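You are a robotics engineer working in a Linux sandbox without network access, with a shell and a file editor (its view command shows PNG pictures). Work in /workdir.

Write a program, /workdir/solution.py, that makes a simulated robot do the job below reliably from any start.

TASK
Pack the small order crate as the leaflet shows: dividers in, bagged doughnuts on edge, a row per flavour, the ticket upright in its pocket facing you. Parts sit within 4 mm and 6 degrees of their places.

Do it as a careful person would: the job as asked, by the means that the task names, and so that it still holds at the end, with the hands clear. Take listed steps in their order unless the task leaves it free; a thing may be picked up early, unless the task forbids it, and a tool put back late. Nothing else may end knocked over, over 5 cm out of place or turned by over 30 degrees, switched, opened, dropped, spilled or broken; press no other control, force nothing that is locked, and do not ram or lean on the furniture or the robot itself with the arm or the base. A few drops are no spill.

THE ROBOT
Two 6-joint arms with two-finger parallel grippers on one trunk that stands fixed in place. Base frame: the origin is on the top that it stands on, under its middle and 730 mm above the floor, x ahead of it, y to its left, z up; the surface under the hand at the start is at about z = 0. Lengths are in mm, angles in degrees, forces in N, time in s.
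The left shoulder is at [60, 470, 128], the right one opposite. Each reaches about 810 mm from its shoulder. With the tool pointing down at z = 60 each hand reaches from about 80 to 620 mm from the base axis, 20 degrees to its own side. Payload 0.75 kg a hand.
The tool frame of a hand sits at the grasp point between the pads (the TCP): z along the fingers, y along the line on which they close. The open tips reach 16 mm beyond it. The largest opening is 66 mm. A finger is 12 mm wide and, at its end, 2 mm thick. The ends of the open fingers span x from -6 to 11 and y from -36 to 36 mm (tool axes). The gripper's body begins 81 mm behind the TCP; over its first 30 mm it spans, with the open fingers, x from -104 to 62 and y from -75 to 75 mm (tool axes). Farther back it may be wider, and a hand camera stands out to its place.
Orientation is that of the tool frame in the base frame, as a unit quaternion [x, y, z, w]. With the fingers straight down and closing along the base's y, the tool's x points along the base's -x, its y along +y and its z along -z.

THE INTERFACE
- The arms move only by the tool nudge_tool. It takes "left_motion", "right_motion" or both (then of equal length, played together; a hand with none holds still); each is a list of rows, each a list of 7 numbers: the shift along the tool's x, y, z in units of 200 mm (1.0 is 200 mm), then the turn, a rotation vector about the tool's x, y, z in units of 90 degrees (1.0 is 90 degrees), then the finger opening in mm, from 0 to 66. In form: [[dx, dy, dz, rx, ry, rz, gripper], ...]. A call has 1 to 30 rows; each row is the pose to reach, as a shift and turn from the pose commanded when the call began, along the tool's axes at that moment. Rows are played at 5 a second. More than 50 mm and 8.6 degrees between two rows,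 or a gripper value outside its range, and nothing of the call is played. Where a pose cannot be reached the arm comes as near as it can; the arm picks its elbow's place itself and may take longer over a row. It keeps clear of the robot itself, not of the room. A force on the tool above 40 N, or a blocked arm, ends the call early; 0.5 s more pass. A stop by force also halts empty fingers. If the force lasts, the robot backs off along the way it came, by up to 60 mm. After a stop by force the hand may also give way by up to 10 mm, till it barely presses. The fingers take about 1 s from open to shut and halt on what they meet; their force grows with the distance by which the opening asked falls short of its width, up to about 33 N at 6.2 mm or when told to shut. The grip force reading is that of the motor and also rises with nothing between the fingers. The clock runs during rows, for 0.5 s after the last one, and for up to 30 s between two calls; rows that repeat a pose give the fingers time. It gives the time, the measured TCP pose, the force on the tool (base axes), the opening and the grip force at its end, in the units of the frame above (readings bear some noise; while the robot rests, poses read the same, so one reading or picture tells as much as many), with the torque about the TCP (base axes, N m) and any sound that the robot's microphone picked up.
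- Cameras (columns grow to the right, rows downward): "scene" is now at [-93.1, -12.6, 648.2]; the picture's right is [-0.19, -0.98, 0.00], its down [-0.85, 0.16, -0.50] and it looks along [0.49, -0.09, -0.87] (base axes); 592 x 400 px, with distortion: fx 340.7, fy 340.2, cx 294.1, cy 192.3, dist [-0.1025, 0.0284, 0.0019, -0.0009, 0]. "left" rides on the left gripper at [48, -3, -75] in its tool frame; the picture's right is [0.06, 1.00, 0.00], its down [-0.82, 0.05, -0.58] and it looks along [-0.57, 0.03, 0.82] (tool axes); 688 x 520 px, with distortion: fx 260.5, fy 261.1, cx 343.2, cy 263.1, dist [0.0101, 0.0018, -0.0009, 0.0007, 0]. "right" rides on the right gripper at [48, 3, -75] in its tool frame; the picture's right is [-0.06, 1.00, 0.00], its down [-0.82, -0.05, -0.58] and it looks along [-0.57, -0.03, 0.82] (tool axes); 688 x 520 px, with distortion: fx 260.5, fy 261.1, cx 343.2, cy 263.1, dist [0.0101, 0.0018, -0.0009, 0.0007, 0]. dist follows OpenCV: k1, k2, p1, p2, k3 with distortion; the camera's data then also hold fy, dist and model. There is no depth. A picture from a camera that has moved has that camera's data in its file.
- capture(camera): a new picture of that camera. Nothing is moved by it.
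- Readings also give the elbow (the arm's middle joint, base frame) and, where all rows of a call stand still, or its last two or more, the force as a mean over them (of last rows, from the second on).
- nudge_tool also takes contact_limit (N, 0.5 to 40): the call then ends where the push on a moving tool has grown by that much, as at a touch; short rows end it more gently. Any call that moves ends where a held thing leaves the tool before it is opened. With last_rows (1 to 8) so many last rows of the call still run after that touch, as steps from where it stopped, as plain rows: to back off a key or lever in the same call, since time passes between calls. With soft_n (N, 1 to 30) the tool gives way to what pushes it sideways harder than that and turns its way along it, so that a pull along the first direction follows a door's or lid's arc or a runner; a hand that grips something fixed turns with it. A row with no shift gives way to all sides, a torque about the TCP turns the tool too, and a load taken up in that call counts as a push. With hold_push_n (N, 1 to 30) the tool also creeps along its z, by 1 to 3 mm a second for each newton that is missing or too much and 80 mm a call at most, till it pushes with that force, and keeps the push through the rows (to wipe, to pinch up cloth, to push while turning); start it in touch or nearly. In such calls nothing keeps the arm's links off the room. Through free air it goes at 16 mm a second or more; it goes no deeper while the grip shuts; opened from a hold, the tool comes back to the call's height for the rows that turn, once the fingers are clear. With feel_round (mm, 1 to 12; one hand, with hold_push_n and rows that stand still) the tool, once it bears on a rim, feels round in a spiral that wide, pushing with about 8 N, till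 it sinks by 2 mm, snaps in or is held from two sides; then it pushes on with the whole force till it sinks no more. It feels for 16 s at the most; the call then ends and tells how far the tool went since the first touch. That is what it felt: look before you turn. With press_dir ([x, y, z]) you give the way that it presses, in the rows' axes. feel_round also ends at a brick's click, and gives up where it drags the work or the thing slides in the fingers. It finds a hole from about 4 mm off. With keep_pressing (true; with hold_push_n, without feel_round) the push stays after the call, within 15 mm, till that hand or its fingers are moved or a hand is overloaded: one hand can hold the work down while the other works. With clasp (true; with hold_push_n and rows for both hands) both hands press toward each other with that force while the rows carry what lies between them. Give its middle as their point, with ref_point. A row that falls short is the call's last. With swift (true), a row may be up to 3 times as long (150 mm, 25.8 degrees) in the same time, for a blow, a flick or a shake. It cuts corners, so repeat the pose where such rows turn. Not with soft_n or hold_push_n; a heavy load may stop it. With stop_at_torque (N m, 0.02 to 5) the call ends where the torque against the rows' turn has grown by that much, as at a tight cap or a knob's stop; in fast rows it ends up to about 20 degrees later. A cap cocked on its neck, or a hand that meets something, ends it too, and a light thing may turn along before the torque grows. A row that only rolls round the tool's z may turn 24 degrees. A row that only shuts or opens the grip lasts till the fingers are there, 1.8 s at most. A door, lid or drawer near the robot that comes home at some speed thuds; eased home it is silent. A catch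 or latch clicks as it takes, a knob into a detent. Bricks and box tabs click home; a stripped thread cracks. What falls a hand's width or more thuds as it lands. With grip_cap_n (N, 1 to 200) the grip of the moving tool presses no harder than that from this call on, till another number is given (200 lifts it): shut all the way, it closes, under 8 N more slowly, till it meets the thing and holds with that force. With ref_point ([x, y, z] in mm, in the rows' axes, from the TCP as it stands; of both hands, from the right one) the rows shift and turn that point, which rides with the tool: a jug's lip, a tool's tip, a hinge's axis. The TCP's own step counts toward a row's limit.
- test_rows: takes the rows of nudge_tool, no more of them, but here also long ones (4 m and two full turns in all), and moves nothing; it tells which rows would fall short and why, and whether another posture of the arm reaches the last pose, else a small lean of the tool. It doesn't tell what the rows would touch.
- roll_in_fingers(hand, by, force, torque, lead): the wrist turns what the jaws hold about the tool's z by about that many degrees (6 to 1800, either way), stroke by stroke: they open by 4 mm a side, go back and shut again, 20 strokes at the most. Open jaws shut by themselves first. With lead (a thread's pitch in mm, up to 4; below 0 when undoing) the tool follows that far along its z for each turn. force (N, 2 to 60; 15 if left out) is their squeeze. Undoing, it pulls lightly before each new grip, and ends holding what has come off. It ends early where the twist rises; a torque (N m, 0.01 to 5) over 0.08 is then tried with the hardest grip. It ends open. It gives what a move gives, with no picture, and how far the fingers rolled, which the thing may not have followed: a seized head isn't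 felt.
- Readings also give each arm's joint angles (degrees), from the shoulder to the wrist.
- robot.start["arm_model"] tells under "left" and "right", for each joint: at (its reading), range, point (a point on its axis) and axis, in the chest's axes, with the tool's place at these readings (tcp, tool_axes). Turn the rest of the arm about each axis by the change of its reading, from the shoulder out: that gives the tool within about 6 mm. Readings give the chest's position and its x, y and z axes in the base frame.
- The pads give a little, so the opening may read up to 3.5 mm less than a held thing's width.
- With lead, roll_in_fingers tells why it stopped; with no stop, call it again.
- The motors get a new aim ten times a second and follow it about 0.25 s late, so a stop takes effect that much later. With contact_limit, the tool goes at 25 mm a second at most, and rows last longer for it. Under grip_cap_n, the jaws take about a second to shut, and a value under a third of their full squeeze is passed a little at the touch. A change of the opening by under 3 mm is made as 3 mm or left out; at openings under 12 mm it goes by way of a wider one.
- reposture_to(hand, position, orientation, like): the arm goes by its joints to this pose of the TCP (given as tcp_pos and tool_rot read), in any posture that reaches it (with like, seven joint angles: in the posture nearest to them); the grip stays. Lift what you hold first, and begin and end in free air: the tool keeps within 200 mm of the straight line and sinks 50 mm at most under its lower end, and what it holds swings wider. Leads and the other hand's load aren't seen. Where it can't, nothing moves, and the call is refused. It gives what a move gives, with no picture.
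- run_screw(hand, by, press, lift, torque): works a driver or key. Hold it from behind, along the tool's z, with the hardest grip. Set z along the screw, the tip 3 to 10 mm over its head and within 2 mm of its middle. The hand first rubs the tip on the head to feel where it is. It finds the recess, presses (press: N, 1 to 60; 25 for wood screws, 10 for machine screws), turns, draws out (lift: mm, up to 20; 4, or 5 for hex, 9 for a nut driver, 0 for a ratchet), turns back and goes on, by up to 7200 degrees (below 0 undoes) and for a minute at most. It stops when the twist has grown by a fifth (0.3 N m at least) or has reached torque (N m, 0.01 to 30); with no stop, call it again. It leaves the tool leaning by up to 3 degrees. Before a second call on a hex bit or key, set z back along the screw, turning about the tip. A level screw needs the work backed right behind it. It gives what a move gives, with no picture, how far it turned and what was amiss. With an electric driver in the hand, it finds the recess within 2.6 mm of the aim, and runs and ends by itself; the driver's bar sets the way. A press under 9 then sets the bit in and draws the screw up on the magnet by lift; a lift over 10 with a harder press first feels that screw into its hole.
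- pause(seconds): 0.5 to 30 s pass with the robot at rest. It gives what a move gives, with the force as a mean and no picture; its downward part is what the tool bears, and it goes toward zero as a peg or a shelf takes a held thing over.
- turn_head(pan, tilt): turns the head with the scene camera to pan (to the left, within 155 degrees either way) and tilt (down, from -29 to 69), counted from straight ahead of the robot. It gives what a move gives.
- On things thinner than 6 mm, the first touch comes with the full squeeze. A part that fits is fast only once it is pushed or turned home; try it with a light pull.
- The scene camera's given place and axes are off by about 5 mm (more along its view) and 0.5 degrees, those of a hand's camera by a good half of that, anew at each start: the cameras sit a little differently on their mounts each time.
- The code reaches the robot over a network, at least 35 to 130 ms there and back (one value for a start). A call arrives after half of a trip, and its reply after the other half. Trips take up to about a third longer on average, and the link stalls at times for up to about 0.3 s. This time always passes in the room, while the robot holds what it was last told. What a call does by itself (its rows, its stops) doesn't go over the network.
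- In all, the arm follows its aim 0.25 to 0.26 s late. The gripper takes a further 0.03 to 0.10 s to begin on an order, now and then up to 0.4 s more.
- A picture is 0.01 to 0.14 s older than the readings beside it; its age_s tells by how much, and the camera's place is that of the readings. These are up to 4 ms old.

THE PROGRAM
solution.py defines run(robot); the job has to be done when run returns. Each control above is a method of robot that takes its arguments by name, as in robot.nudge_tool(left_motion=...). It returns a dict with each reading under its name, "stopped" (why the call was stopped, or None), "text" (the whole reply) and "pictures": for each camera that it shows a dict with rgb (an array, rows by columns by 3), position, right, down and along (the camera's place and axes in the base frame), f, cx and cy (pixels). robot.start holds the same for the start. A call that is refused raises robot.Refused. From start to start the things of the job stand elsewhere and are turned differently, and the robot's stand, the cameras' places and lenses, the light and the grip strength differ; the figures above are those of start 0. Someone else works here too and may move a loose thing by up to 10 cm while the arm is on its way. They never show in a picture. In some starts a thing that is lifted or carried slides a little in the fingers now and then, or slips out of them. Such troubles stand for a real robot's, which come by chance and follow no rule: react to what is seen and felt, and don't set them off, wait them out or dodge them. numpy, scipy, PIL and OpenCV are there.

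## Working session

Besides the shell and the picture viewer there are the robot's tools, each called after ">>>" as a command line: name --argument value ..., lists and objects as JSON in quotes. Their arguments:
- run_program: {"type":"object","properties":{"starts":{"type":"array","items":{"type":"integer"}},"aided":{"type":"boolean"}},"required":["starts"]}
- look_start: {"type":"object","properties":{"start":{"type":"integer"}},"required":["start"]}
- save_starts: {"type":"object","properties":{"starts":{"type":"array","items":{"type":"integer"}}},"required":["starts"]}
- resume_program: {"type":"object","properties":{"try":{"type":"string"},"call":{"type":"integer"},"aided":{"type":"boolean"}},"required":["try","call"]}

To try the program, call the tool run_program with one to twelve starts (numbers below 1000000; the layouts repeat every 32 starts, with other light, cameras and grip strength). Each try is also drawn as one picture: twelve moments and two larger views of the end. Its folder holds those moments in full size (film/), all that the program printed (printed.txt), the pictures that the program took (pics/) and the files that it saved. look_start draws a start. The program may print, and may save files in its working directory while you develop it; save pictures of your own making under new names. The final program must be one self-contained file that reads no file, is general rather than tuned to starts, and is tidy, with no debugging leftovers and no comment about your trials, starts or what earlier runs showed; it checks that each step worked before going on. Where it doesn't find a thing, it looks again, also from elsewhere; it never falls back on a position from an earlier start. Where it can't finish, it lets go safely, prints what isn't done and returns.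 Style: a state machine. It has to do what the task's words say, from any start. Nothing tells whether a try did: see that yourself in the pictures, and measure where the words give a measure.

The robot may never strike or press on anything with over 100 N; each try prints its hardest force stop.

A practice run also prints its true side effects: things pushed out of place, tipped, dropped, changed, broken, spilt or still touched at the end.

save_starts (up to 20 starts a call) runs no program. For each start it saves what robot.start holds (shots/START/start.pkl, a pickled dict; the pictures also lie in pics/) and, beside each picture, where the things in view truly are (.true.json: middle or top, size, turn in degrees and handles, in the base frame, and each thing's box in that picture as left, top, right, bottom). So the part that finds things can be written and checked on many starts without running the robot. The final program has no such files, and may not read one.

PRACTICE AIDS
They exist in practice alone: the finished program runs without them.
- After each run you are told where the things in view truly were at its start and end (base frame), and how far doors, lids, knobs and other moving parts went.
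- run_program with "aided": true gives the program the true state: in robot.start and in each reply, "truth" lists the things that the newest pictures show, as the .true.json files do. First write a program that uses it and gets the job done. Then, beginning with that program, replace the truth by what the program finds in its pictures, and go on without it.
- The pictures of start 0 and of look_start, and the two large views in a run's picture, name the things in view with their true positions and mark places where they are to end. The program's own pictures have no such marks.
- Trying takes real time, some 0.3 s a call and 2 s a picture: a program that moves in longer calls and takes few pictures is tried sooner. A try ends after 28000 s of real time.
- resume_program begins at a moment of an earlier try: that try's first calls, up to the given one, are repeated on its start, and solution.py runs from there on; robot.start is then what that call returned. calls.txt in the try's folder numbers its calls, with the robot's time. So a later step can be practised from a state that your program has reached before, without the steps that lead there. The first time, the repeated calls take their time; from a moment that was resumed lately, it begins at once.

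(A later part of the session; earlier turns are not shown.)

```bash
cd /workdir && cat parts/p3_vision.py && cat x_scoop.py x_dev.py x_drop.py
```

```text
# ---------------------------------------------------------------------------- pictures

TABLE_TINT = np.array([-0.205, -0.095])   # log(red / green), log(blue / green) against grey
TABLE_GREEN = 105.0


class Balance:
    """One camera's colour cast and brightness, learnt from the table and the grey things."""
    BIN, REACH = 0.0125, 0.8

    def __init__(self):
        self.counts = self.greens = 0

    def correct(self, rgb):
        pixels = cv2.blur(rgb.astype(np.float32), (4, 4))[::4, ::4].reshape(-1, 3)
        pixels = pixels[(pixels.max(1) > 45) & (pixels.max(1) < 245)]
        tint = np.log((pixels[:, [0, 2]] + 8) / (pixels[:, 1:2] + 8))
        bins = dict(bins=round(2 * self.REACH / self.BIN), range=[(-self.REACH, self.REACH)] * 2)
        self.counts = self.counts + np.histogram2d(*tint.T, **bins)[0]
        self.greens = self.greens + np.histogram2d(*tint.T, weights=pixels[:, 1], **bins)[0]
        counts = cv2.GaussianBlur(self.counts, (0, 0), 1.5) + 1e-6
        offset = np.round(TABLE_TINT / self.BIN).astype(int)
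        both = np.sqrt(counts) * np.sqrt(np.roll(counts, -offset, (0, 1)))
        peak = np.array(np.unravel_index(both.argmax(), both.shape))
        table = tuple(peak + offset)
        green = cv2.GaussianBlur(self.greens, (0, 0), 1.5)[table] / counts[table]
        red, blue = np.exp(-((peak + 0.5) * self.BIN - self.REACH))
        gains = np.array([red, 1, blue]) * TABLE_GREEN / np.clip(green, 50, 160)
        return (rgb * gains).astype(np.float32)


class View:
    """A picture with its camera, and maps that tell how much each pixel looks like a material."""

    def __init__(self, camera, picture, balance):
        self.camera = camera
        axes = np.array([picture["right"], picture["down"], picture["along"]], float).T
        self.stated = frame(picture["position"], Rotation.from_matrix(axes).as_matrix())
        self.pose, self.doubt = self.stated, spread(0, 0, 0, 0, 0, 0)
        self.focal = np.array([picture["f"], picture.get("fy", picture["f"])], float)
        self.centre = np.array([picture["cx"], picture["cy"]], float)
        self.dist = np.array(picture.get("dist", [0] * 5), float)
        self.rgb = cv2.GaussianBlur(balance.correct(picture["rgb"]), (0, 0), 0.7)
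        self.size = np.array(self.rgb.shape[1::-1])
        self.maps = {}

    def pixels(self, points):
        """Where points, given in the camera's axes, show in the picture."""
        depth = np.maximum(points[..., 2], 1)
        x, y = points[..., 0] / depth, points[..., 1] / depth
        k1, k2, p1, p2, k3 = self.dist
        r = np.minimum(x * x + y * y, 4)
        radial = 1 + r * (k1 + r * (k2 + r * k3))
        return np.stack([x * radial + 2 * p1 * x * y + p2 * (r + 2 * x * x),
                         y * radial + p1 * (r + 2 * y * y) + 2 * p2 * x * y], -1) * self.focal + self.centre

    def project(self, points):
        return self.pixels(apply(inv(self.pose), points))

    def ground(self, pixels, height):
        """The points at that height which show at these pixels."""
        matrix = np.array([[self.focal[0], 0, self.centre[0]], [0, self.focal[1], self.centre[1]], [0, 0, 1]])
        flat = cv2.undistortPoints(np.asarray(pixels, float).reshape(-1, 1, 2), matrix, self.dist)[:, 0]
        rays = np.c_[flat, np.ones(len(flat))] @ self.pose[:3, :3].T
        return self.pose[:3, 3] + rays * ((height - self.pose[2, 3]) / np.minimum(rays[:, 2:], -1e-3))

    def sample(self, name, pixels, outside=0.0):
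        flat = np.asarray(pixels, np.float32).reshape(-1, 2)
        flat = np.r_[flat, np.zeros((-len(flat) % 256 + 256, 2), np.float32)].reshape(-1, 256, 2)
        values = cv2.remap(self[name], flat, None, cv2.INTER_LINEAR, borderValue=outside)
        return values.ravel()[:np.size(pixels) // 2].reshape(np.shape(pixels)[:-1])

    @cached_property
    def tints(self):
        red, green, blue = np.moveaxis(np.log(self.rgb + 8), 2, 0)
        return red - green, blue - green, self.rgb.max(2)

    def __getitem__(self, name):
        if name not in self.maps:
            self.maps[name] = np.asarray(MAPS[name](self, *self.tints), np.float32)
        return self.maps[name]


def grown(mask, pixels):
    disc = cv2.getStructuringElement(cv2.MORPH_ELLIPSE, (2 * abs(pixels) + 1,) * 2)
    return (cv2.dilate if pixels > 0 else cv2.erode)(np.asarray(mask, np.uint8), disc)


# Each map is made from the view, log(red / green), log(blue / green) and the brightest channel.
MAPS = {
    "light": lambda v, r, b, top: np.log(v.rgb.mean(2) + 15) * 4,
    "bright": lambda v, r, b, top: top / 60,
    "nothing": lambda v, r, b, top: 0 * top,
    "table": lambda v, r, b, top: ramp(r, -0.05, -0.16) * ramp(b, 0.12, 0.0) * ramp(top, 25, 40),
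    "not table": lambda v, r, b, top: 1 - v["table"],
    "blue": lambda v, r, b, top: ramp(b - r, 0.3, 0.8) * ramp(r, 0, -0.15),
    "warm": lambda v, r, b, top: ramp(r - b, 0.1, 0.7) * ramp(top, 25, 40),
    "bun": lambda v, r, b, top: ramp(b, -0.15, -0.45) * ramp(r, -0.05, 0.05) * ramp(r, 0.42, 0.28) * ramp(top, 45, 70),
    "strawberry": lambda v, r, b, top: ramp(r, 0.5, 1.0) * ramp(b, 0.45, 0.25),
    "chocolate": lambda v, r, b, top: (ramp(r + b / 2, 0.03, 0.22) * ramp(r, 0.8, 0.6) * ramp(b, 0.2, 0.05)
                                       * ramp(top, 135, 105) * ramp(top, 18, 30)),
    "pineapple": lambda v, r, b, top: ramp(b, -0.75, -1.5) * ramp(r, 0.45, 0.3),
    "blueberry": lambda v, r, b, top: ramp(b, 0.2, 0.55) * ramp(r, 0, 0.25),
    "dough": lambda v, r, b, top: v["bun"] * (1 - v["pineapple"]),
    "wood": lambda v, r, b, top: ramp(r, 0.1, 0.28) * ramp(r, 0.8, 0.65) * ramp(b, -0.1, -0.28) * ramp(b, -1.0, -0.8),
    "paper": lambda v, r, b, top: np.log(v.rgb.min(2) + 15) * 3,
    "coloured": lambda v, r, b, top: ramp(np.hypot(r, b), 0.3, 0.5),
    "robot": lambda v, r, b, top: grown(grown((top < 48) & (np.hypot(r, b) < 0.25), -3), 6),
    "hand": lambda v, r, b, top: v["robot"],
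    "not crate": lambda v, r, b, top: np.maximum(v["hand"], grown(v["coloured"] > 0.5, 2)),
}

# ---------------------------------------------------------------------------- fitting shapes to pictures

# Points on edges of a shape, the edges' directions, the directions in which `feature` is higher
# (zero: either way) and the map that tells where they may be hidden.
Edges = namedtuple("Edges", "points along inward feature cover")
Fit = namedtuple("Fit", "pose doubt score share")


def lines(segments, feature, cover="robot", spacing=5.0):
    """Edges from (start, end, inward) triples."""
    start, end, inward = np.moveaxis(np.asarray(segments, float).reshape(-1, 3, 3), 1, 0)
    counts = np.maximum(1, np.round(norm(end - start, axis=1) / spacing)).astype(int)
    which = np.repeat(np.arange(len(counts)), counts)
    share = (np.arange(len(which)) - (np.cumsum(counts) - counts)[which] + 0.5) / counts[which]
    return Edges(start[which] + share[:, None] * (end - start)[which], unit(end - start)[which], inward[which], feature, cover)


def outline(corners, eye, feature, spacing=5.0, cover="robot"):
    """The silhouette of the convex body with these corners."""
    middle = corners.mean(0)
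    ahead = unit(middle - eye)
    right = unit(np.cross(ahead, [0.3, 0.9, 0.1]))
    sight = (corners - eye) @ np.array([right, np.cross(ahead, right), ahead]).T
    hull = cv2.convexHull((1000 * sight[:, :2] / np.maximum(sight[:, 2:], 1)).astype(np.float32), returnPoints=False)
    start = corners[hull[:, 0]]
    end = np.roll(start, 1, 0)
    shortening = np.maximum(norm(np.cross(unit(end - start), unit(start + end - 2 * eye)), axis=1), 0.01)
    return lines(np.stack([start, end, unit(middle - (start + end) / 2)], 1), feature, cover, spacing / shortening)


def only(edges, keep):
    return Edges(*(part[keep] for part in edges[:3]), *edges[3:])


def placed(shape, pose):
    """A shape in the axes in which its pose is given."""
    axes = pose[:3, :3].T
    return lambda eye: [Edges(apply(pose, edges.points), edges.along @ axes, edges.inward @ axes, *edges[3:])
                        for edges in shape(apply(inv(pose), eye))]


def find_edges(view, edges, pose, reach):
    """Seeks each edge within `reach` pixels across its expected place.

    Gives, for the points in sight, the offsets found, the edges' strengths (0 to 1), how the
    expected places depend on the pose, and those points' edges.
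    """
    points = apply(pose, edges.points)
    at = view.pixels(points)
    seen = (points[:, 2] > 15) & (view.sample(edges.cover, at, 1) < 0.5) & (abs(at - view.size / 2) < view.size / 2 - 4).all(1)
    edges, points, at = only(edges, seen), points[seen], at[seen]
    across = unit(view.pixels(points + edges.along @ pose[:3, :3].T) - at)[:, ::-1] * [-1, 1]
    side = np.sign(((view.pixels(points + edges.inward @ pose[:3, :3].T) - at) * across).sum(1))[:, None]
    steps = np.arange(-reach - 1, reach + 1.1, 0.5)
    comb = at[:, None] + steps[:, None] * across[:, None]
    profile, hidden = view.sample(edges.feature, comb), view.sample(edges.cover, comb, 1) > 0
    slope = profile[:, 4:] - profile[:, :-4]
    slope = np.where(side == 0, abs(slope), slope * side) * ~(hidden[:, 4:] | hidden[:, :-4])
    steps = steps[2:-2]
    best = (np.minimum(slope, 0.7) + 0.1 * slope - 0.25 * abs(steps) / reach).argmax(1).clip(1, len(steps) - 2)
    before, peak, after = (slope[np.arange(len(best)), best + k] for k in (-1, 0, 1))
    offset = steps[best] + 0.5 * np.clip(0.5 * (before - after) / np.minimum(before - 2 * peak + after, -1e-6), -1, 1)
    gain = across * view.focal / points[:, 2:]
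    pull = np.c_[gain, -(gain * points[:, :2]).sum(1) / points[:, 2]] @ pose[:3, :3]
    return offset, ramp(peak, 0.1, 0.4), np.c_[pull, np.cross(edges.points, pull) * RAD], edges


def tailored(view, shape, pose):
    """The edges of a shape that show clearly at this pose (in the camera's axes), moved to where they show."""
    clear = []
    for edges in shape(inv(pose)[:3, 3]):
        offset, strength, slopes, edges = find_edges(view, edges, pose, 8)
        way = slopes[:, :3] / norm(slopes[:, :3], axis=1, keepdims=True) ** 2
        clear.append(only(edges._replace(points=edges.points + offset[:, None] * way), strength > 0.6))
    return lambda eye: clear


def track(sights, shape, pose, guess, weight, reaches):
    """Pulls a pose onto the edges, held to `guess` with `weight`.

    A sight is a view with the matrix that takes the pose into its camera's axes.
    """
    for reach in reaches:
        found = [find_edges(view, edges, seen @ pose, reach)[:3] for view, seen in sights for edges in shape(inv(seen @ pose)[:3, 3])]
        offset, strength, slopes = (np.concatenate(part) for part in zip(*found))
        drift, step = between(guess, pose), np.zeros(6)
        for _ in range(4):
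            miss = offset - slopes @ step
            trust = strength / (1 + (miss / (0.3 * reach)) ** 2) ** 2 / (1 + 0.6 * reach) ** 2
            known = slopes.T @ (slopes * trust[:, None]) + weight
            step = np.linalg.solve(known, slopes.T @ (trust * offset) - weight @ drift)
        pose = pose @ moved(step)
    match = strength * np.exp(-(miss / (0.5 * reach)) ** 2)
    score = (match - 0.25).sum() - 0.5 * (drift + step) @ weight @ (drift + step)
    return Fit(pose, inv(known), score, match.sum() / max(len(match), 10))


def fit(view, shape, guess, doubt, rough=None, rounds=2):
    """The best pose, in the camera's axes, of a shape that is expected at `guess` with `doubt`.

    A shape is a function from the eye's place, in the shape's axes, to a list of Edges.
    Rounds of random starts are drawn in turn from the doubt and from near the best pose so far;
    then that pose is slid along its length, which only its ends tell.
    """
    sights, weight, random = [(view, np.eye(4))], inv(doubt), np.random.default_rng(0)
    slopes = np.concatenate([find_edges(view, edges, guess, 2)[2] for edges in shape(inv(guess)[:3, 3])])
    blur = np.sqrt(((slopes @ doubt) * slopes).sum() / max(len(slopes), 1))
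    reaches = [reach for reach in (24, 14, 8, 5, 3) if reach <= max(2 * blur, 5)]
    fine = (7, 5, 3, 2, 2) if blur > 3 else (3, 2, 2)
    best = track(sights, shape, guess, guess, weight, (*reaches[:-2], *fine))

    def best_of(poses):
        return max([best] + [track(sights, shape, pose, guess, weight, fine) for pose in poses], key=lambda f: f.score)

    for k in range(rounds):
        centre, scale = (best.pose, 0.3) if k % 3 else (guess, 1)
        starts = [track(sights, rough or shape, centre @ moved(change), guess, weight, reaches)
                  for change in random.multivariate_normal(np.zeros(6), doubt * scale, 10)]
        best = best_of(start.pose for start in sorted(starts, key=lambda start: -start.score)[:3])
    slides = np.linspace(-2.5, 2.5, 10 * (rounds > 0)) * np.sqrt(doubt[0, 0])
    return best_of(best.pose @ shift(x=slide) for slide in slides)


def locate(view, shape, guess, doubt, rough=None, rounds=2):
    """Like `fit`, but with both poses in the base frame and the camera's own doubt added."""
    guess = inv(view.pose) @ guess
    lever = carry(inv(guess))
    found = fit(view, shape, guess, doubt + lever @ view.doubt @ lever.T, rough, rounds)
    return found._replace(pose=view.pose @ found.pose)


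def on_table(sigma, sigma_yaw, sigma_height=0.5):
    """The doubt, in level axes, about a thing whose tilt is known."""
    return spread(sigma, sigma, sigma_height, 0.3, 0.3, sigma_yaw)


RND = np.random.default_rng(int(time.time()))
MID = np.array([7.6, 0, 16.5])
# roll, r0, press, forward, opening
VARIANTS = {"a": (20, 15, 15, 62, 30), "b": (20, 13, 16, 60, 32), "c": (20, 12, 16, 62, 32), "d": (17, 14, 15, 62, 31)}
def _run(robot):
    job, st = Job(robot), "start"
    while st != "choose": st = getattr(job, st)()
    D = [p for p in job.parts if p.kind.name in FLAVOURS[:3]]
    pl = job.planner()
    S = signed_distance(pl.room.heights > 0)
    stretch = np.minimum(*(abs(norm((GRID - SHOULDERS[s])[..., :2], axis=-1) - 380) for s in SIDES))
    k = np.unravel_index(np.argmax(np.minimum(S, 110) - stretch / 4 - 99 * ((GRID[..., 0] < 100) | (GRID[..., 1] > 280))), S.shape); spot = GRID[k]
    s = min(SIDES, key=lambda s: abs(norm((spot - SHOULDERS[s])[:2]) - 380)); arm = job.arms[s]
    plan = cheapest(w for p in D for w in pl.square_takings(p) if w.side == s)
    job.plan = plan._replace(goal=standing(*spot[:2], 36, 0)); p = plan.part; name = p.kind.name
    say("spot", spot, S[k], s, name)
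    while job.approach() != "grasp": pass
    job.grasp()
    way = spot - SHOULDERS[s]; yaw0 = np.arctan2(way[1], way[0]) / RAD
    goal = min((shift(*spot[:2], 42) @ turn(2, yaw0 + yaw) @ turn(0, a) for yaw in (20, 200) for a in (30, -30)), key=lambda g: job.planner().strain_at(s, g @ job.grip))
    job.go_to(s, shift(z=80) @ goal @ job.grip); arm.glide(goal @ job.grip); job.look(s)
    def tr(): return min([t for t in robot.truth if name in t["name"]], key=lambda t: norm(np.array(t["centre"][:2]) - arm.tool[:2, 3]), default=dict(centre=[0, 0, 99], tilt=50))
    off = (arm.tool @ inv(job.grip))[:3, 3] - tr()["centre"]; say("off", off)
    arm.grip(66); job.grip = None; job.parts.remove(p); arm.glide(arm.tool @ shift(z=-80))
    home = spot.copy(); res = {v: "" for v in VARIANTS}
    for trial in range(32):
        v = list(VARIANTS)[trial % len(VARIANTS)]; roll, r0, f1, op2, fwd = VARIANTS[v]; op = 66; press = 4
        arm.opening = op
        job.go_to(s, shift(*home[:2], 130) @ turn(2, yaw0) @ DOWN)
        job.look(s); t = tr()
        if t["centre"][2] > 24 and abs(t["tilt"] - 90) > 85:
            K = min((standing(*(t["centre"] + off)[:2], off[2], t["yaw"] + h) for h in (0, 180)), key=lambda K: K[:2, 1] @ (K[:2, 3] - spot[:2]))
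            sp = min((0, 180), key=lambda a: job.planner().strain_at(s, K @ shift(0, 0, 80) @ turn(2, a) @ DOWN))
            job.go_to(s, K @ shift(0, 0, 130) @ turn(2, sp) @ DOWN)
            for y, z in ((0, 78), (28, 78), (28, 130)): arm.glide(K @ shift(0, y, z) @ turn(2, sp) @ DOWN, 5)
            job.look(s); t = tr()
        if t["centre"][2] > 24 or norm(t["centre"][:2] - spot[:2]) > 170: print("not flat", t["centre"], t["tilt"]); break
        home = np.array(t["centre"])
        dy = RND.choice((-3, 0, 3))
        def at(C, y, z, spin): return C @ shift(0, y - op / 2 * np.cos(roll * RAD), z - op / 2 * np.sin(roll * RAD)) @ turn(0, roll) @ DOWN @ spin @ frame(-MID)
        pl = job.planner()
        ways = [(standing(*(t["centre"] + off)[:2], off[2], t["yaw"] + d) @ shift(0, dy, 0), spin, d) for d in (0, 180) for spin in (SAME, HALF_TURN)]
        C, spin, d = min(ways, key=lambda w: sum(pl.strain_at(s, at(w[0], r0 + y, z, w[1])) for y, z in ((0, 38), (0, 100), (fwd, 28))) + RND.random() + w[0][:2, 1] @ (home - spot)[:2] / 15)
        w = 0; extra = ""
        def A(): return apply(inv(C) @ arm.tool, MID + (0, arm.width / 2 * spin[0, 0], 0))[1:]
        def state(): u = tr(); return "%d/%.0f" % (90 - u["tilt"], apply(inv(C), u["centre"] + off)[1] + dy)
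        try:
            job.go_to(s, at(C, r0, 100, spin))
            arm.settle(at(C, r0, 47, spin))
            ys = np.r_[[0] * 6, np.linspace(0, f1, 9), [f1] * 1, np.linspace(f1, fwd, 8), [fwd] * 6]
            rows0 = arm.rows
            arm.rows = lambda poses: [r[:6] + [66 if k < 15 else op2] for k, r in enumerate(rows0(poses))]
            with suppress(Stopped): arm.follow([job.calibration.joints(s, at(C, r0 + y, 47, spin)) for y in ys], free=False, hold_push_n=press, press_dir=(-arm.command[2, :3]).tolist(), grip_cap_n=6)
            del arm.rows; arm.opening = op2; arm.command = None; extra = "*" * bool(arm.reply["stopped"]) + "A %s F %.0f %s w %.0f" % (A(), arm.reply[s + "_ft_force"][2], state(), arm.width)
            extra += " | w %.1f %s" % (arm.grip(0, 6), state())
            arm.glide(shift(z=30) @ arm.tool, 3, free=False); w = arm.width
            u = tr()
            extra += " | %.1f tilt %s rel %s" % (w, u["tilt"], apply(inv(arm.tool), u["centre"] + off) * (1, spin[0, 0], 1))
            if w > 35:
                back = arm.tool; back[:2, 3] += spot[:2] - (u["centre"] + off)[:2]
                arm.glide(back, 8); arm.glide(shift(z=-20) @ back, 4, free=False); home = spot.copy()
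        except Trouble as e: extra += " lost" if "left the" in str(e) else " " + str(e)[25:80]
        arm.__dict__.pop("rows", None)
        say("T", v, "dy %2d" % dy, "OK" if w > 35 else "--", extra); res[v] += "+" if w > 35 else "-"
        arm.grip(66); arm.glide(shift(z=20) @ arm.tool @ shift(z=-50), 8)
    print(res); robot.truth = None
# ---- development harness: logs against the truth when it is there
import pickle, time, traceback
np.set_printoptions(precision=1, suppress=True, linewidth=200)
LOG = []
class Spy:
    def __init__(s, robot): s._r, s.start, s.Refused, s.n, s.pics, s.truth, s.t = robot, robot.start, robot.Refused, 0, 0, robot.start.get("truth"), 0
    def __getattr__(s, name):
        def call(**kw):
            r = getattr(s._r, name)(**kw); s.n += 1
            s.truth = r.get("truth", s.truth); s.t = r.get("time_s", s.t)
            odd = {k: v for k, v in r.items() if v and k not in s.start and k not in ("truth", "pictures", "text") and "allow a turn" not in k and "mean force" not in k and "so far" not in k}
            if odd: say("  reply", name, odd)
            LOG.append(("call", s.n, name, {k: v for k, v in kw.items() if "motion" not in k}, {k: v for k, v in r.items() if k not in ("pictures", "text")}))
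            return r
        return call
LINES = []
def say(*a): LINES.append(" ".join(str(x) for x in a))
def true_pose(t):
    n = t["name"]
    if "order crate" in n: return standing(*t["centre"][:2], 0, t["yaw"]) @ shift(y=-3.5)
    return standing(*t["centre"], t["yaw"] + 90 * n.endswith("divider"))
def versus(job, name, pose):
    T = [t for t in job.robot.truth or [] if name + " doughnut" in t["name"] or t["name"].endswith(name)]
    if not T: return ""
    t = min(T, key=lambda t: norm(true_pose(t)[:3, 3] - pose[:3, 3])); P = true_pose(t)
    if abs(wrap(yaw_of(P) - yaw_of(pose))) > 90: P = P @ HALF_TURN
    return "true-err %s tilt %s" % (between(P, pose)[[0, 1, 2, 5]], t["tilt"])
def rel(job, name, pose, crate):
    T = [t for t in job.robot.truth or [] if "order crate" in t["name"]]
    return versus(job, name, true_pose(T[0]) @ (HALF_TURN if abs(wrap(T[0]["yaw"] - yaw_of(crate))) > 90 else SAME) @ inv(crate) @ pose) if T else ""
def lying(job, name, pose):
    T = [t for t in job.robot.truth or [] if name + " doughnut" in t["name"]]
    if not T: return ""
    t = min(T, key=lambda t: norm(t["centre"] - pose[:3, 3])); return "TRUE %s tilt %s yaw %s" % (np.array(t["centre"]), t["tilt"], t["yaw"])
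def note(job, what, view, value, guess=None, *more):
    tag = "[%d] %s" % (job.robot.n, what)
    if view is not None: LOG.append((what, job.robot.n, view.camera, view.pose, view.doubt, value and tuple(value), guess, more[0].kind.name if what == "check" else job.plan.part and job.plan.part.kind.name))
    if what == "fingers": say(tag, "%.2f" % value.share)
    elif what == "crate": say(tag, view.camera, "%.2f" % value.share, between(guess, value.pose))
    elif what == "part": say(tag, "%.2f" % value.share, "score %.2f" % value.score, between(guess, value.pose), versus(job, job.plan.part.kind.name, value.pose))
    elif what == "held": say(tag, "%.2f" % value.share, between(guess, value.pose)[[0, 2, 4]], "slid %+.1f" % (more[1].score - more[0].score), between(guess, more[1].pose)[[0, 2, 4]], rel(job, job.plan.part.kind.name, job.arm.tool @ inv(job.grip), job.crate.pose))
    elif what == "check": say(tag, more[0].name, "%.2f score %.2f" % (value.share, value.score), between(guess, value.pose)[[0, 1, 5]], rel(job, more[0].kind.name, guess, job.crate.pose))
    elif what == "plan":
        if value.side: T = value.hold.tool; say(tag, value.part.kind.name, value.part.pose[:2, 3], value.side, "lean %.0f" % np.degrees(np.arctan2(-T[2, 0], -T[2, 2])), value.hold.square, value.hold.state, "rest %d" % value.hold.rest[2, 2], "cost %.1f" % value.cost, value.place.name if value.place else value.goal[:2, 3], versus(job, value.part.kind.name, value.part.pose))
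    elif what in ("entered", "seated"): say(tag, value, change_of(inv(job.seat) @ job.arm.tool @ inv(job.grip)), "w", job.arm.width)
    elif what == "reference": pass
    elif what == "examine":
        views, flavour, near, known, f = value
        LOG.append(("examine", job.robot.n, [(v.pose, v.doubt) for v in views], flavour, near, known, tuple(f)))
        say(tag, flavour, near[:2], "score %.2f share %.2f" % (f.score, f.share), f.pose is not None and (f.pose[:3, 3], f.pose[2, :3] * 100, lying(job, flavour, f.pose)))
    elif what == "scoop": say(tag, value)
    elif what == "map": say(tag, "suspects", [s[:2] for s in job.suspects], "trays", [t[:2, 3] for t in job.trays], *("\n      %s %s %s" % (p.kind.name, p.pose[:2, 3], versus(job, p.kind.name, p.pose)) for p in job.parts))
    elif what == "carried": say(tag, versus(job, job.plan.part.kind.name, job.arm.tool @ inv(job.grip)))
    elif what == "TROUBLE":
        say(tag, value); print(tag, value[:100]); job.total = getattr(job, "total", 0) + 1
        if job.total > 16 or job.troubles > 5: raise SystemError("dev limit")
    else: say(tag, value)
def verdict(truth):
    C = [true_pose(t) for t in truth if "order crate" in t["name"]]
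    if not C: return "no crate"
    out = []
    for place in PLACES:
        T = [t for t in truth if place.kind.name + " doughnut" in t["name"] or t["name"].endswith(place.kind.name)]
        if not T: out.append("-"); continue
        t = min(T, key=lambda t: gap(true_pose(t), C[0] @ place.pose)); d = inv(C[0] @ place.pose) @ true_pose(t)
        out.append("%.1f/%.0f" % (norm(d[:3, 3]), max(abs(wrap(yaw_of(d), 360 if place.kind.name == "ticket" else 180)), t["tilt"])))
    return " ".join(out)
_run = run
def run(robot):
    t0 = time.process_time(); spy = Spy(robot)
    try: _run(spy)
    except Exception: say(traceback.format_exc()[-700:]); print(traceback.format_exc()[-(40 if "dev limit" in traceback.format_exc() else 400):])
    open("notes.txt", "w").write("\n".join(LINES) + "\n"); pickle.dump(LOG, open("log.pkl", "wb"))
    if spy.truth: print(verdict(spy.truth))
    print("cpu %.0f" % (time.process_time() - t0))
# ---- fault injection: the fingers let go during a carry
RND = np.random.default_rng(int(time.time()))
_send = Arm.send
def send(s, poses, **o):
    if getattr(s, "drop", None) is not None and s.opening == 0 and len(poses) > 3 and not o and s.tool[2, 3] > 70:
        if s.drop >= 1: s.drop -= 1; return _send(s, poses, **o)
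        k = int(s.drop * (len(poses) - 1)) + 1; s.drop = None
        if k > 2: _send(s, poses[:k - 2])
        part = (poses[max(k - 2, 0):k + 3] + [poses[-1]] * 5)[:5]
        rows = s.rows(part)
        for r in rows[2:]: r[6] = 60
        try: s.reply = s.robot.nudge_tool(**{s.side + "_motion": rows})
        except s.robot.Refused: s.reply = s.robot.nudge_tool(**{s.side + "_motion": [[0] * 6 + [60]]})
        s.reply = s.robot.nudge_tool(**{s.side + "_motion": [[0] * 6 + [0]]})
        s.command = None
        say("DROPPED at", s.tool[:3, 3])
        raise Stopped("dropped on purpose")
    return _send(s, poses, **o)
Arm.send = send
_approach = Job.approach
def approach(job):
    job.drops = getattr(job, "drops", 0) + sum("DROPPED" in l for l in LINES) * 0
    n = sum("DROPPED" in l for l in LINES)
    for arm in job.arms.values(): arm.drop = None
    if job.plan.part.kind.name in FLAVOURS and job.plan.place and n < 4 and RND.random() < 0.4:
        job.arm.drop = RND.uniform(0.1, 0.95) + (RND.random() < 0.4)
    return _approach(job)
Job.approach = approach
```

```bash
cd /workdir && cat parts/p4_shapes.py parts/p5_search.py
```

```text
# ---------------------------------------------------------------------------- the things' shapes

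# The crate's origin is on the table under its middle; x runs along it, y toward the pocket.
CRATE = np.array([125.0, 96.5, 69.0])     # half length, half width, height
WALL, SLOT_X = 3.0, 41.5


def crate_walls():
    """Each wall's outward normal, its direction, its distance from the middle and its half length."""
    return [(sign * np.eye(3)[k], np.eye(3)[1 - k], CRATE[k], CRATE[1 - k]) for k in (0, 1) for sign in (-1, 1)]


def box(half_x, half_y, low, high):
    return np.array(list(product((-half_x, half_x), (-half_y, half_y), (low, high))), float)


CRATE_PIECES = [box(*CRATE[:2], 0, WALL), *(box(*(abs(way) * half + abs(out) * WALL / 2)[:2], 0, CRATE[2]) + out * (far - WALL / 2)
                                            for out, way, far, half in crate_walls()), box(40, 3, 40, 73) + 100 * Y]


def crate_edges():
    """The rim, the feet of the walls, and the windows and ribs with the normals of their faces."""
    top, rim, feet, detail, faces = Z * CRATE[2], [], [], [], []
    for out, way, far, half in crate_walls():
        rim.append((out * far - way * half + top, out * far + way * half + top, -out))
        rim.append((out * (far - WALL) - way * (half - WALL) + top, out * (far - WALL) + way * (half - WALL) + top, out))
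        feet.append((out * far - way * half, out * far + way * half, Z))
        count, pitch, width = (10, 16.05, 12.07) if out[0] else (14, 15.54, 11.66)
        for column, row, face in product((np.arange(count) - (count - 1) / 2) * pitch, range(3), (out, -out)):
            if out[0] or abs(abs(column) - SLOT_X) > 14:
                sill = out * far + (face - out) * WALL / 2 + way * column + Z * (17 + 15.38 * row)
                side, up = way * width / 2, Z * 11.4
                detail += [(sill - side, sill + side, -face), (sill - side + up, sill + side + up, 0 * Z)]
                detail += [(sill + k * side + up / 2, sill + k * side + up, 0 * Z) for k in (-1, 1)]
                faces += [(face, face), (face, face), (face, -way), (face, way)]
    for x, sign, k in product((-SLOT_X, SLOT_X), (-1, 1), (-1, 1)):
        back, front = sign * (CRATE[1] - WALL), sign * (CRATE[1] - WALL - 7)
        for half, inward in ((6.1, -k * X), (3.9, k * X)):
            detail.append(((x + k * half, back, CRATE[2]), (x + k * half, front, CRATE[2]), inward))
            faces.append((Z, Z))
        for low, (half, face) in product(range(10, 60, 10), ((6.1, -k * X), (2.4, k * X))):
            detail.append(((x + k * half, front, low), (x + k * half, front, low + 10), 0 * Z))
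            faces.append((-sign * Y, face))
    return (lines(rim, "light", "not crate"), lines(feet, "not table", "not crate", 8),
            lines(detail, "light", "not crate", 99), np.array(faces))


CRATE_RIM, CRATE_FEET, CRATE_DETAIL, CRATE_FACES = crate_edges()


def crate_outline(eye):
    points = CRATE_FEET.points
    facing = ((abs(points[:, :2]) > CRATE[:2] - 0.1) & (eye[:2] * np.sign(points[:, :2]) > CRATE[:2] + 10)).any(1)
    return [CRATE_RIM, only(CRATE_FEET, facing)]


def crate_shape(eye):
    points = CRATE_DETAIL.points
    sight = unit(eye - points)
    facing = (np.einsum("nij,nj->ni", CRATE_FACES, sight) > [0.2, 0.02]).all(1)
    at_rim = points[:, :2] + sight[:, :2] * ((CRATE[2] - points[:, 2:]) / np.maximum(sight[:, 2:], 0.01))
    inside = (abs(points[:, :2]) < CRATE[:2] - 1).all(1)
    return crate_outline(eye) + [only(CRATE_DETAIL, facing & (~inside | (abs(at_rim) < CRATE[:2] - WALL).all(1)))]


# The tip, the inner and the outer edge of a finger as its camera sees them; y counts from the pad.
FINGER = np.array([[(10.3, -0.1, 16.55), (4.9, -0.05, 16.85), -Y],
                   [(-3.0, 0.42, 11.6), (-24.44, 6.44, -46.8), -Y],
                   [(9.44, 3.2, 13.24), (18.61, 24.07, -33.41), Y]])


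def finger_shape(opening):
    finger = FINGER + np.array([1, 1, 0])[:, None] * Y * opening / 2
    edges = lines(np.r_[finger, finger * [1, -1, 1]], "bright", "nothing", 2.0)
    return lambda eye: [edges]


# A part's origin is its middle; x runs along it, y through its faces and z up.
FLAVOURS = ("strawberry", "chocolate", "pineapple", "blueberry")
DOUGHNUT = box(36, 20.5, -36, 36)
DOUGHNUT_PIECES = [box(36, 20.5, -22, 22), box(36, 11, -36, 36)]    # the bag narrows toward its top and its foot
BUN = np.array([(radius * np.cos(angle), side * y, radius * np.sin(angle))
                for radius, y in ((34.0, 4), (31.5, 11), (25, 16), (15, 18.5)) for side in (-1, 1)
                for angle in np.arange(0, 360, 10) * RAD])
BAND_HALF_WIDTH = 10.5
BAND_WING = np.array([(0, 20.0, 20.0), (0, 19.0, 25.0), (0, 16.5, 30.7), (0, 12.0, 35.0)])
BAND_FOLD = np.r_[BAND_WING, BAND_WING[::-1] * [1, -1, 1]]
BAND_NORMALS = unit(np.cross(X, BAND_FOLD[:-1] - BAND_FOLD[1:]))
# Points of the surface with their normals.
BAND_SKIN = np.array([(point + x * X, normal) for x in (-6, 0, 6) for point, normal in zip((BAND_FOLD[1:] + BAND_FOLD[:-1]) / 2, BAND_NORMALS)])
BUN_SKIN = np.array([(point, unit(point * [1, 3, 1])) for point in BUN[::4] if abs(point[0]) > BAND_HALF_WIDTH + 4 or point[2] < 12])


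def doughnut_shape(flavour):
    """The bun's silhouette and the edges of the band that is folded over its top."""
    fold, normals, wing = BAND_FOLD, BAND_NORMALS, X * BAND_HALF_WIDTH
    sides = np.array([[(a + k * wing, b + k * wing, -k * X) for k in (-1, 1)] for a, b in zip(fold, fold[1:])])
    folds = np.array([(point - wing, point + wing, inward) for point, inward in zip(fold[1:], -normals[1:] - normals[:-1])])

    def shape(eye):
        facing = (unit(eye - fold[1:]) * normals).sum(1) > 0.05
        bun = outline(BUN, eye, "warm", 3.5)
        bare = (abs(bun.points[:, 0]) > BAND_HALF_WIDTH + 7) | (bun.points[:, 2] < -10)
        band = np.r_[sides[facing].reshape(-1, 3, 3), folds[facing[:-1] != facing[1:]]]
        return [only(bun, bare), lines(band, flavour, spacing=2.5)]
    return shape


DIVIDER, DIVIDER_HOLDER, DIVIDER_PITCH = box(92.5, 2, -38, 38), box(60, 38, -46, -20), 40.0
TICKET, TICKET_BLOCK = box(35, 1, -31, 31), box(39, 20, -39, -15)
TRAY = box(86, 95, 4, 16)


def corners(body, eye, feature, count):
    """A box's edges along y, for an eye that is near and looks along its x: all that then fix its x and z."""
    middle, across = body.mean(0), Y * body[:, 1].max() / 2
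    rims, creases = [], []
    for corner in body[body[:, 1] > 0] * (1, 0, 1) if 3 * abs(eye[1]) < norm(eye) < 320 else []:
        facing = (unit(eye - corner) * np.sign(corner - middle) > 0.05).sum()
        rims += [(corner - across, corner + across, unit(middle - corner))] * int(facing == 1)
        creases += [(corner - across, corner + across, 0 * Z)] * int(facing == 2)
    return [lines(group, name, "nothing", 2 * across[1] / count) for group, name in ((rims, feature), (creases, "light"))]


def divider_shape(eye):
    side = Y * np.sign(eye[1])
    crease = [(2 * side + (-90, 0, 38), 2 * side + (90, 0, 38), -side)] if abs(eye[1]) > 8 else []
    return [outline(DIVIDER, eye, "blue", 3), lines(crease, "light"), *corners(DIVIDER, eye, "blue", 8)]


def divider_pair_shape(eye):
    return [edges for side in (-1, 1) for edges in placed(divider_shape, shift(y=side * DIVIDER_PITCH / 2))(eye)]


def divided(crate, dividers):
    """A shape of the crate with the tops of dividers at these poses, which show even when it is full."""
    def shape(eye):
        cards = [edges for pose in dividers for edges in placed(divider_shape, pose)(eye)[:2]]
        return crate(eye) + [only(edges, edges.points[:, 2] > CRATE[2] + 9)._replace(cover="hand") for edges in cards]
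    return shape


def ticket_shape(eye):
    return [outline(TICKET, eye, "paper", 2), *corners(TICKET, eye, "paper", 8)]


def ticket_in_block_shape(eye):
    block = outline(TICKET_BLOCK, eye, "wood", 3)
    crossing = block.points + (eye - block.points) * (block.points[:, 1:2] / (block.points[:, 1:2] - eye[1] + 1e-9))
    hidden = (block.points[:, 1] * eye[1] < 0) & (abs(eye[1]) > 1) & (abs(crossing) < TICKET[-1] + 2).all(1)
    return [*(only(edges, edges.points[:, 2] > -13) for edges in ticket_shape(eye)),
            only(block, ~hidden), corners(TICKET_BLOCK, eye, "wood", 10)[1]]


def held_card_shape(body, feature):
    """A card as the camera of the hand that holds it sees it: a strip, of which mainly the ends tell."""
    return lambda eye: [outline(body, eye, feature, 16), corners(body, eye, feature, 10)[0]]


def tray_shape(eye):
    return [outline(TRAY, eye, "not table", 5, "not crate")]


# ---------------------------------------------------------------------------- finding things on the table

CELL = 5.0
GRID = np.stack(np.meshgrid(np.arange(-200, 850, CELL), np.arange(-1000, 800, CELL), [0.0], indexing="ij"), -1)[:, :, 0]


def upright(pose, height):
    return levelled(pose, shift(z=height))


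def filled(size, corners):
    return cv2.fillConvexPoly(np.zeros(size, np.uint8), cv2.convexHull(np.round(corners).astype(np.int32)), 1) > 0


def gap(a, b):
    """The distance along the table between two poses."""
    return norm(a[:2, 3] - b[:2, 3])


def covers(body, pose, other):
    """Whether the middle of `other` lies over a box-shaped body."""
    return bool((abs(apply(inv(pose), other[:3, 3])) < body.max(0))[:2].all())


def distinct(fits, apart):
    """The fits from the best down, without those that lie near a better one."""
    kept = []
    for found in sorted(fits, key=lambda f: -f.score):
        if all(gap(found.pose, other.pose) > apart for other in kept):
            kept.append(found)
    return kept


def blobs(view, name, height, least, most=np.inf):
    """The middles of the patches of a material whose areas (mm², at that height) lie in a range."""
    _, _, stats, centres = cv2.connectedComponentsWithStats((view[name] > 0.5).astype(np.uint8))
    if len(centres) < 2:
        return []
    middles = view.ground(centres[1:], height)
    areas = stats[1:, cv2.CC_STAT_AREA] * (apply(inv(view.pose), middles)[:, 2] / view.focal[0]) ** 2
    keep = (areas > least) & (areas < most) & (middles > GRID[0, 0] - Z).all(1) & (middles[:, :2] < GRID[-1, -1, :2]).all(1)
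    return list(middles[keep][np.argsort(-areas[keep])])


def rectangles(view, half_x, half_y, height, count):
    """Poses at which a rectangle of this size best covers something that lies clear on the table."""
    taken = view.sample("not table", view.project(GRID[::2, ::2] + Z * height), 0.5)
    cells = np.stack(np.meshgrid(*[np.arange(-20, 21) * 2 * CELL] * 2, [0.0], indexing="ij"), -1)[:, :, 0]
    yaws, scores = np.arange(0, 180, 10), []
    for yaw in yaws:
        beyond = (abs(apply(turn(2, -yaw), cells)[..., :2]) - (half_x, half_y)).max(-1)
        inside, around = beyond < 0, (beyond > 8) & (beyond < 35)
        scores.append(cv2.filter2D(taken, -1, 2 * inside / inside.sum() - around / around.sum()))
    scores, poses = np.array(scores), []
    for _ in range(count):
        k, i, j = np.unravel_index(scores.argmax(), scores.shape)
        poses.append(standing(*GRID[2 * i, 2 * j], yaws[k]))
        scores[abs(wrap(yaws - yaws[k], 180)) < 35, max(i - 5, 0):i + 6, max(j - 5, 0):j + 6] = 0
    return poses


def find_crate(view):
    fits = [locate(view, crate_outline, seed, on_table(12, 5)) for seed in rectangles(view, 130, 102, 45, 8)]
    best = max(fits, key=lambda f: f.score)
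    return upright(best.pose, 0) if best.score > 25 else None


def shown(view, name, pose, centre, half):
    """How much of a box-shaped spot of a thing shows as that material."""
    spots = np.array(list(product(np.linspace(-1, 1, 4), repeat=3))) * half + centre
    return view.sample(name, view.project(apply(pose, spots))).mean()


def recognise(view, look, guess, doubt, rounds):
    """A fit of a thing of known height and tilt, scored from 0 to 1 by its edges and its colours together."""
    level = carry(frame(axes=guess[:3, :3]))
    found = locate(view, look.shape, guess, level.T @ doubt @ level, rounds=rounds)
    return found._replace(pose=levelled(found.pose, guess), score=found.share * look.likeness(view, found.pose))


def search(view, look, seeds, doubt, least, apart):
    """The fits, best first, that score over `least`."""
    fits = [found for found in distinct([recognise(view, look, seed, doubt, 0) for seed in seeds], apart) if found.score > least / 3]
    fits += [recognise(view, look, found.pose, doubt, 2) for found in fits[:5]]
    return [found for found in distinct(fits, apart) if found.score > least]


def seeds_at(middles, height, step):
    return [standing(x, y, height, yaw) for x, y, _ in middles for yaw in range(0, 180, step)]


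def tray_likeness(view, pose):
    around = sorted(shown(view, "table", pose, 115 * way, 70 * abs(way[[1, 0, 2]]) + 5 * abs(way)) for way in (X, -X, Y, -Y))
    return (1 - shown(view, "table", pose, 10 * Z, (75, 85, 0))) * ramp(around[1], 0.05, 0.3)


def resemblance(views, flavour, poses):
    """How well doughnuts at these poses, however they lie, would explain the colours in the views."""
    shares = []
    for name, skin in (("dough", BUN_SKIN), (flavour, BAND_SKIN)):
        matches, weights = 0.4, 1.0
        for view in views:
            seen = (inv(view.pose) @ poses).swapaxes(-1, -2)
            points = skin[:, 0] @ seen[..., :3, :3] + seen[..., 3:, :3]
            pixels = view.pixels(points)
            facing = ramp((unit(points) * (skin[:, 1] @ seen[..., :3, :3])).sum(-1), -0.2, -0.6) * (1 - view.sample("robot", pixels, 1))
            matches, weights = matches + (facing * view.sample(name, pixels)).sum(-1), weights + facing.sum(-1)
        shares.append(matches / weights)
    return np.sqrt(np.prod(shares, 0))


def doughnut_likeness(flavour):
    def likeness(view, pose):
        if pose[2, 2] < 0.9:
            return resemblance([view], flavour, pose)
        shoulders = sorted(shown(view, "bun", pose, (x, 0, 18), (4, 7, 0)) for x in (-22, 22))
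        return np.sqrt(shown(view, flavour, pose, 34 * Z, (7, 7, 0)) * np.dot(shoulders, (0.3, 0.7)))
    return likeness


def divider_offsets(count):
    return DIVIDER_PITCH * (np.arange(count) - (count - 1) / 2)


def divider_likeness(count):
    return lambda view, pose: min(shown(view, "blue", pose, (0, offset, 15), (80, 0, 18)) for offset in divider_offsets(count))


def ticket_likeness(view, pose):
    return np.prod([1 - shown(view, name, pose, 24 * Z, (25, 0, 4)) for name in ("coloured", "table")])


def ticket_in_block_likeness(view, pose):
    side = np.sign(apply(inv(pose), view.pose[:3, 3])[1])
    no_divider = ramp(shown(view, "blue", pose, 10 * Z, (50, 30, 20)), 0.04, 0.01)
    return np.sqrt(ticket_likeness(view, pose) * no_divider * shown(view, "wood", pose, (0, 14 * side, -17), (34, 3, 0)))


Look = namedtuple("Look", "shape likeness")
LOOKS = {"tray": Look(tray_shape, tray_likeness),
         "divider": Look(divider_shape, divider_likeness(1)),
         "divider pair": Look(divider_pair_shape, divider_likeness(2)),
         "ticket": Look(ticket_shape, ticket_likeness),
         "ticket in block": Look(ticket_in_block_shape, ticket_in_block_likeness),
         **{flavour: Look(doughnut_shape(flavour), doughnut_likeness(flavour)) for flavour in FLAVOURS}}


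def find_trays(view, crate):
    seeds = [seed for seed in rectangles(view, 86, 95, 10, 20) if 170 < gap(seed, crate) < 450]
    return search(view, LOOKS["tray"], seeds, on_table(14, 6), 0.35, 160)


def find_doughnuts(view, flavour):
    middles = blobs(view, flavour, 68, 90, 3000)[:14] + blobs(view, flavour, 50, 300, 3000)[:8]
    return search(view, LOOKS[flavour], seeds_at(middles, 37, 30), on_table(11, 15, 2), 0.25, 35)


def mark_strays(view, known):
    """Makes a map of what looks like a bun but is none of the doughnuts at these poses."""
    view.maps["stray"] = view["bun"].copy()
    for pose in known:
        if apply(inv(view.pose), pose[:3, 3])[2] > 80:
            view.maps["stray"][filled(view.rgb.shape[:2], view.project(apply(pose, 1.15 * BUN)))] = 0


STABLE_LIES = [turn(axis, angle) for axis, angle in ((0, 0), (0, 180), (0, 90), (0, -90), (1, 90), (1, -90))]
LIES = np.array([turn(2, yaw) @ turn(axis, angle) @ turn(2, roll) for yaw in range(0, 360, 30) for axis, angle, roll in (
    (0, 0, 0), (0, 180, 0), *product((0, 1), (45, 90, 135), (0,)), (0, 90, 45), (0, 90, -45))])


def find_fallen(views, flavour, near, known):
    """The best fit of a doughnut that lies anyhow, and at any height, about a point that all the views show."""
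    aside = np.arange(-90, 91, 9)
    spots = np.array(list(product(near[0] + aside, near[1] + aside, range(20, 130, 9))))
    spots = spots[norm(spots[:, None] - np.array([pose[:3, 3] for pose in [shift(z=-99), *known]]), axis=2).min(1) > 36]
    cover = 1
    for view in views:
        mark_strays(view, known)
        view.maps["cover"] = cv2.GaussianBlur(view["stray"] + 0.5 * (view["bun"] + view[flavour]), (0, 0), 12)
        cover = cover * (0.05 + view.sample("cover", view.project(spots)))
    seeds = np.array([frame(spot) @ LIES for spot in spots[np.argsort(-cover)[:80]]]).reshape(-1, 4, 4)
    seeds = seeds[np.argsort(-resemblance(views, flavour, seeds))]
    firsts = np.sort(np.unique(seeds[:, :3, :3].round(2), axis=0, return_index=True)[1])
    sights, shape, fits = [(view, inv(view.pose)) for view in views], LOOKS[flavour].shape, []
    for seed in seeds[firsts[:40]]:
        found = track(sights, shape, seed, seed, inv(spread(10, 10, 10, 18, 18, 18)), (14, 10, 8, 5, 5, 3, 3))
        if all(norm(found.pose[:3, 3] - pose[:3, 3]) > 30 for pose in known):
            fits.append(found._replace(score=found.share * resemblance(views, flavour, found.pose)))
    return max(fits, key=lambda f: f.score, default=Fit(None, None, 0, 0))


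def settled(pose):
    """The pose of a doughnut, made level if it nearly rests on one of its flat sides."""
    lie = max(STABLE_LIES, key=lambda lie: lie[2, :3] @ pose[2, :3])
    if lie[2, :3] @ pose[2, :3] < np.cos(9 * RAD):
        return pose
    lowest = -apply(lie, DOUGHNUT)[:, 2].min()
    return levelled(pose, shift(z=max(pose[2, 3], lowest)) @ lie)


def find_dividers(view, count):
    """The fits of a group of one or two dividers that stand side by side."""
    seeds = seeds_at(blobs(view, "blue", 55, 100)[:5], 46, 15)
    return search(view, LOOKS["divider pair" if count == 2 else "divider"], seeds, on_table(22, 10), 0.15, 60)


def find_tickets(view):
    seeds = seeds_at(blobs(view, "wood", 12, 500, 9000)[:10], 39, 30)
    return search(view, LOOKS["ticket in block"], seeds, on_table(15, 15), 0.3, 50)
```

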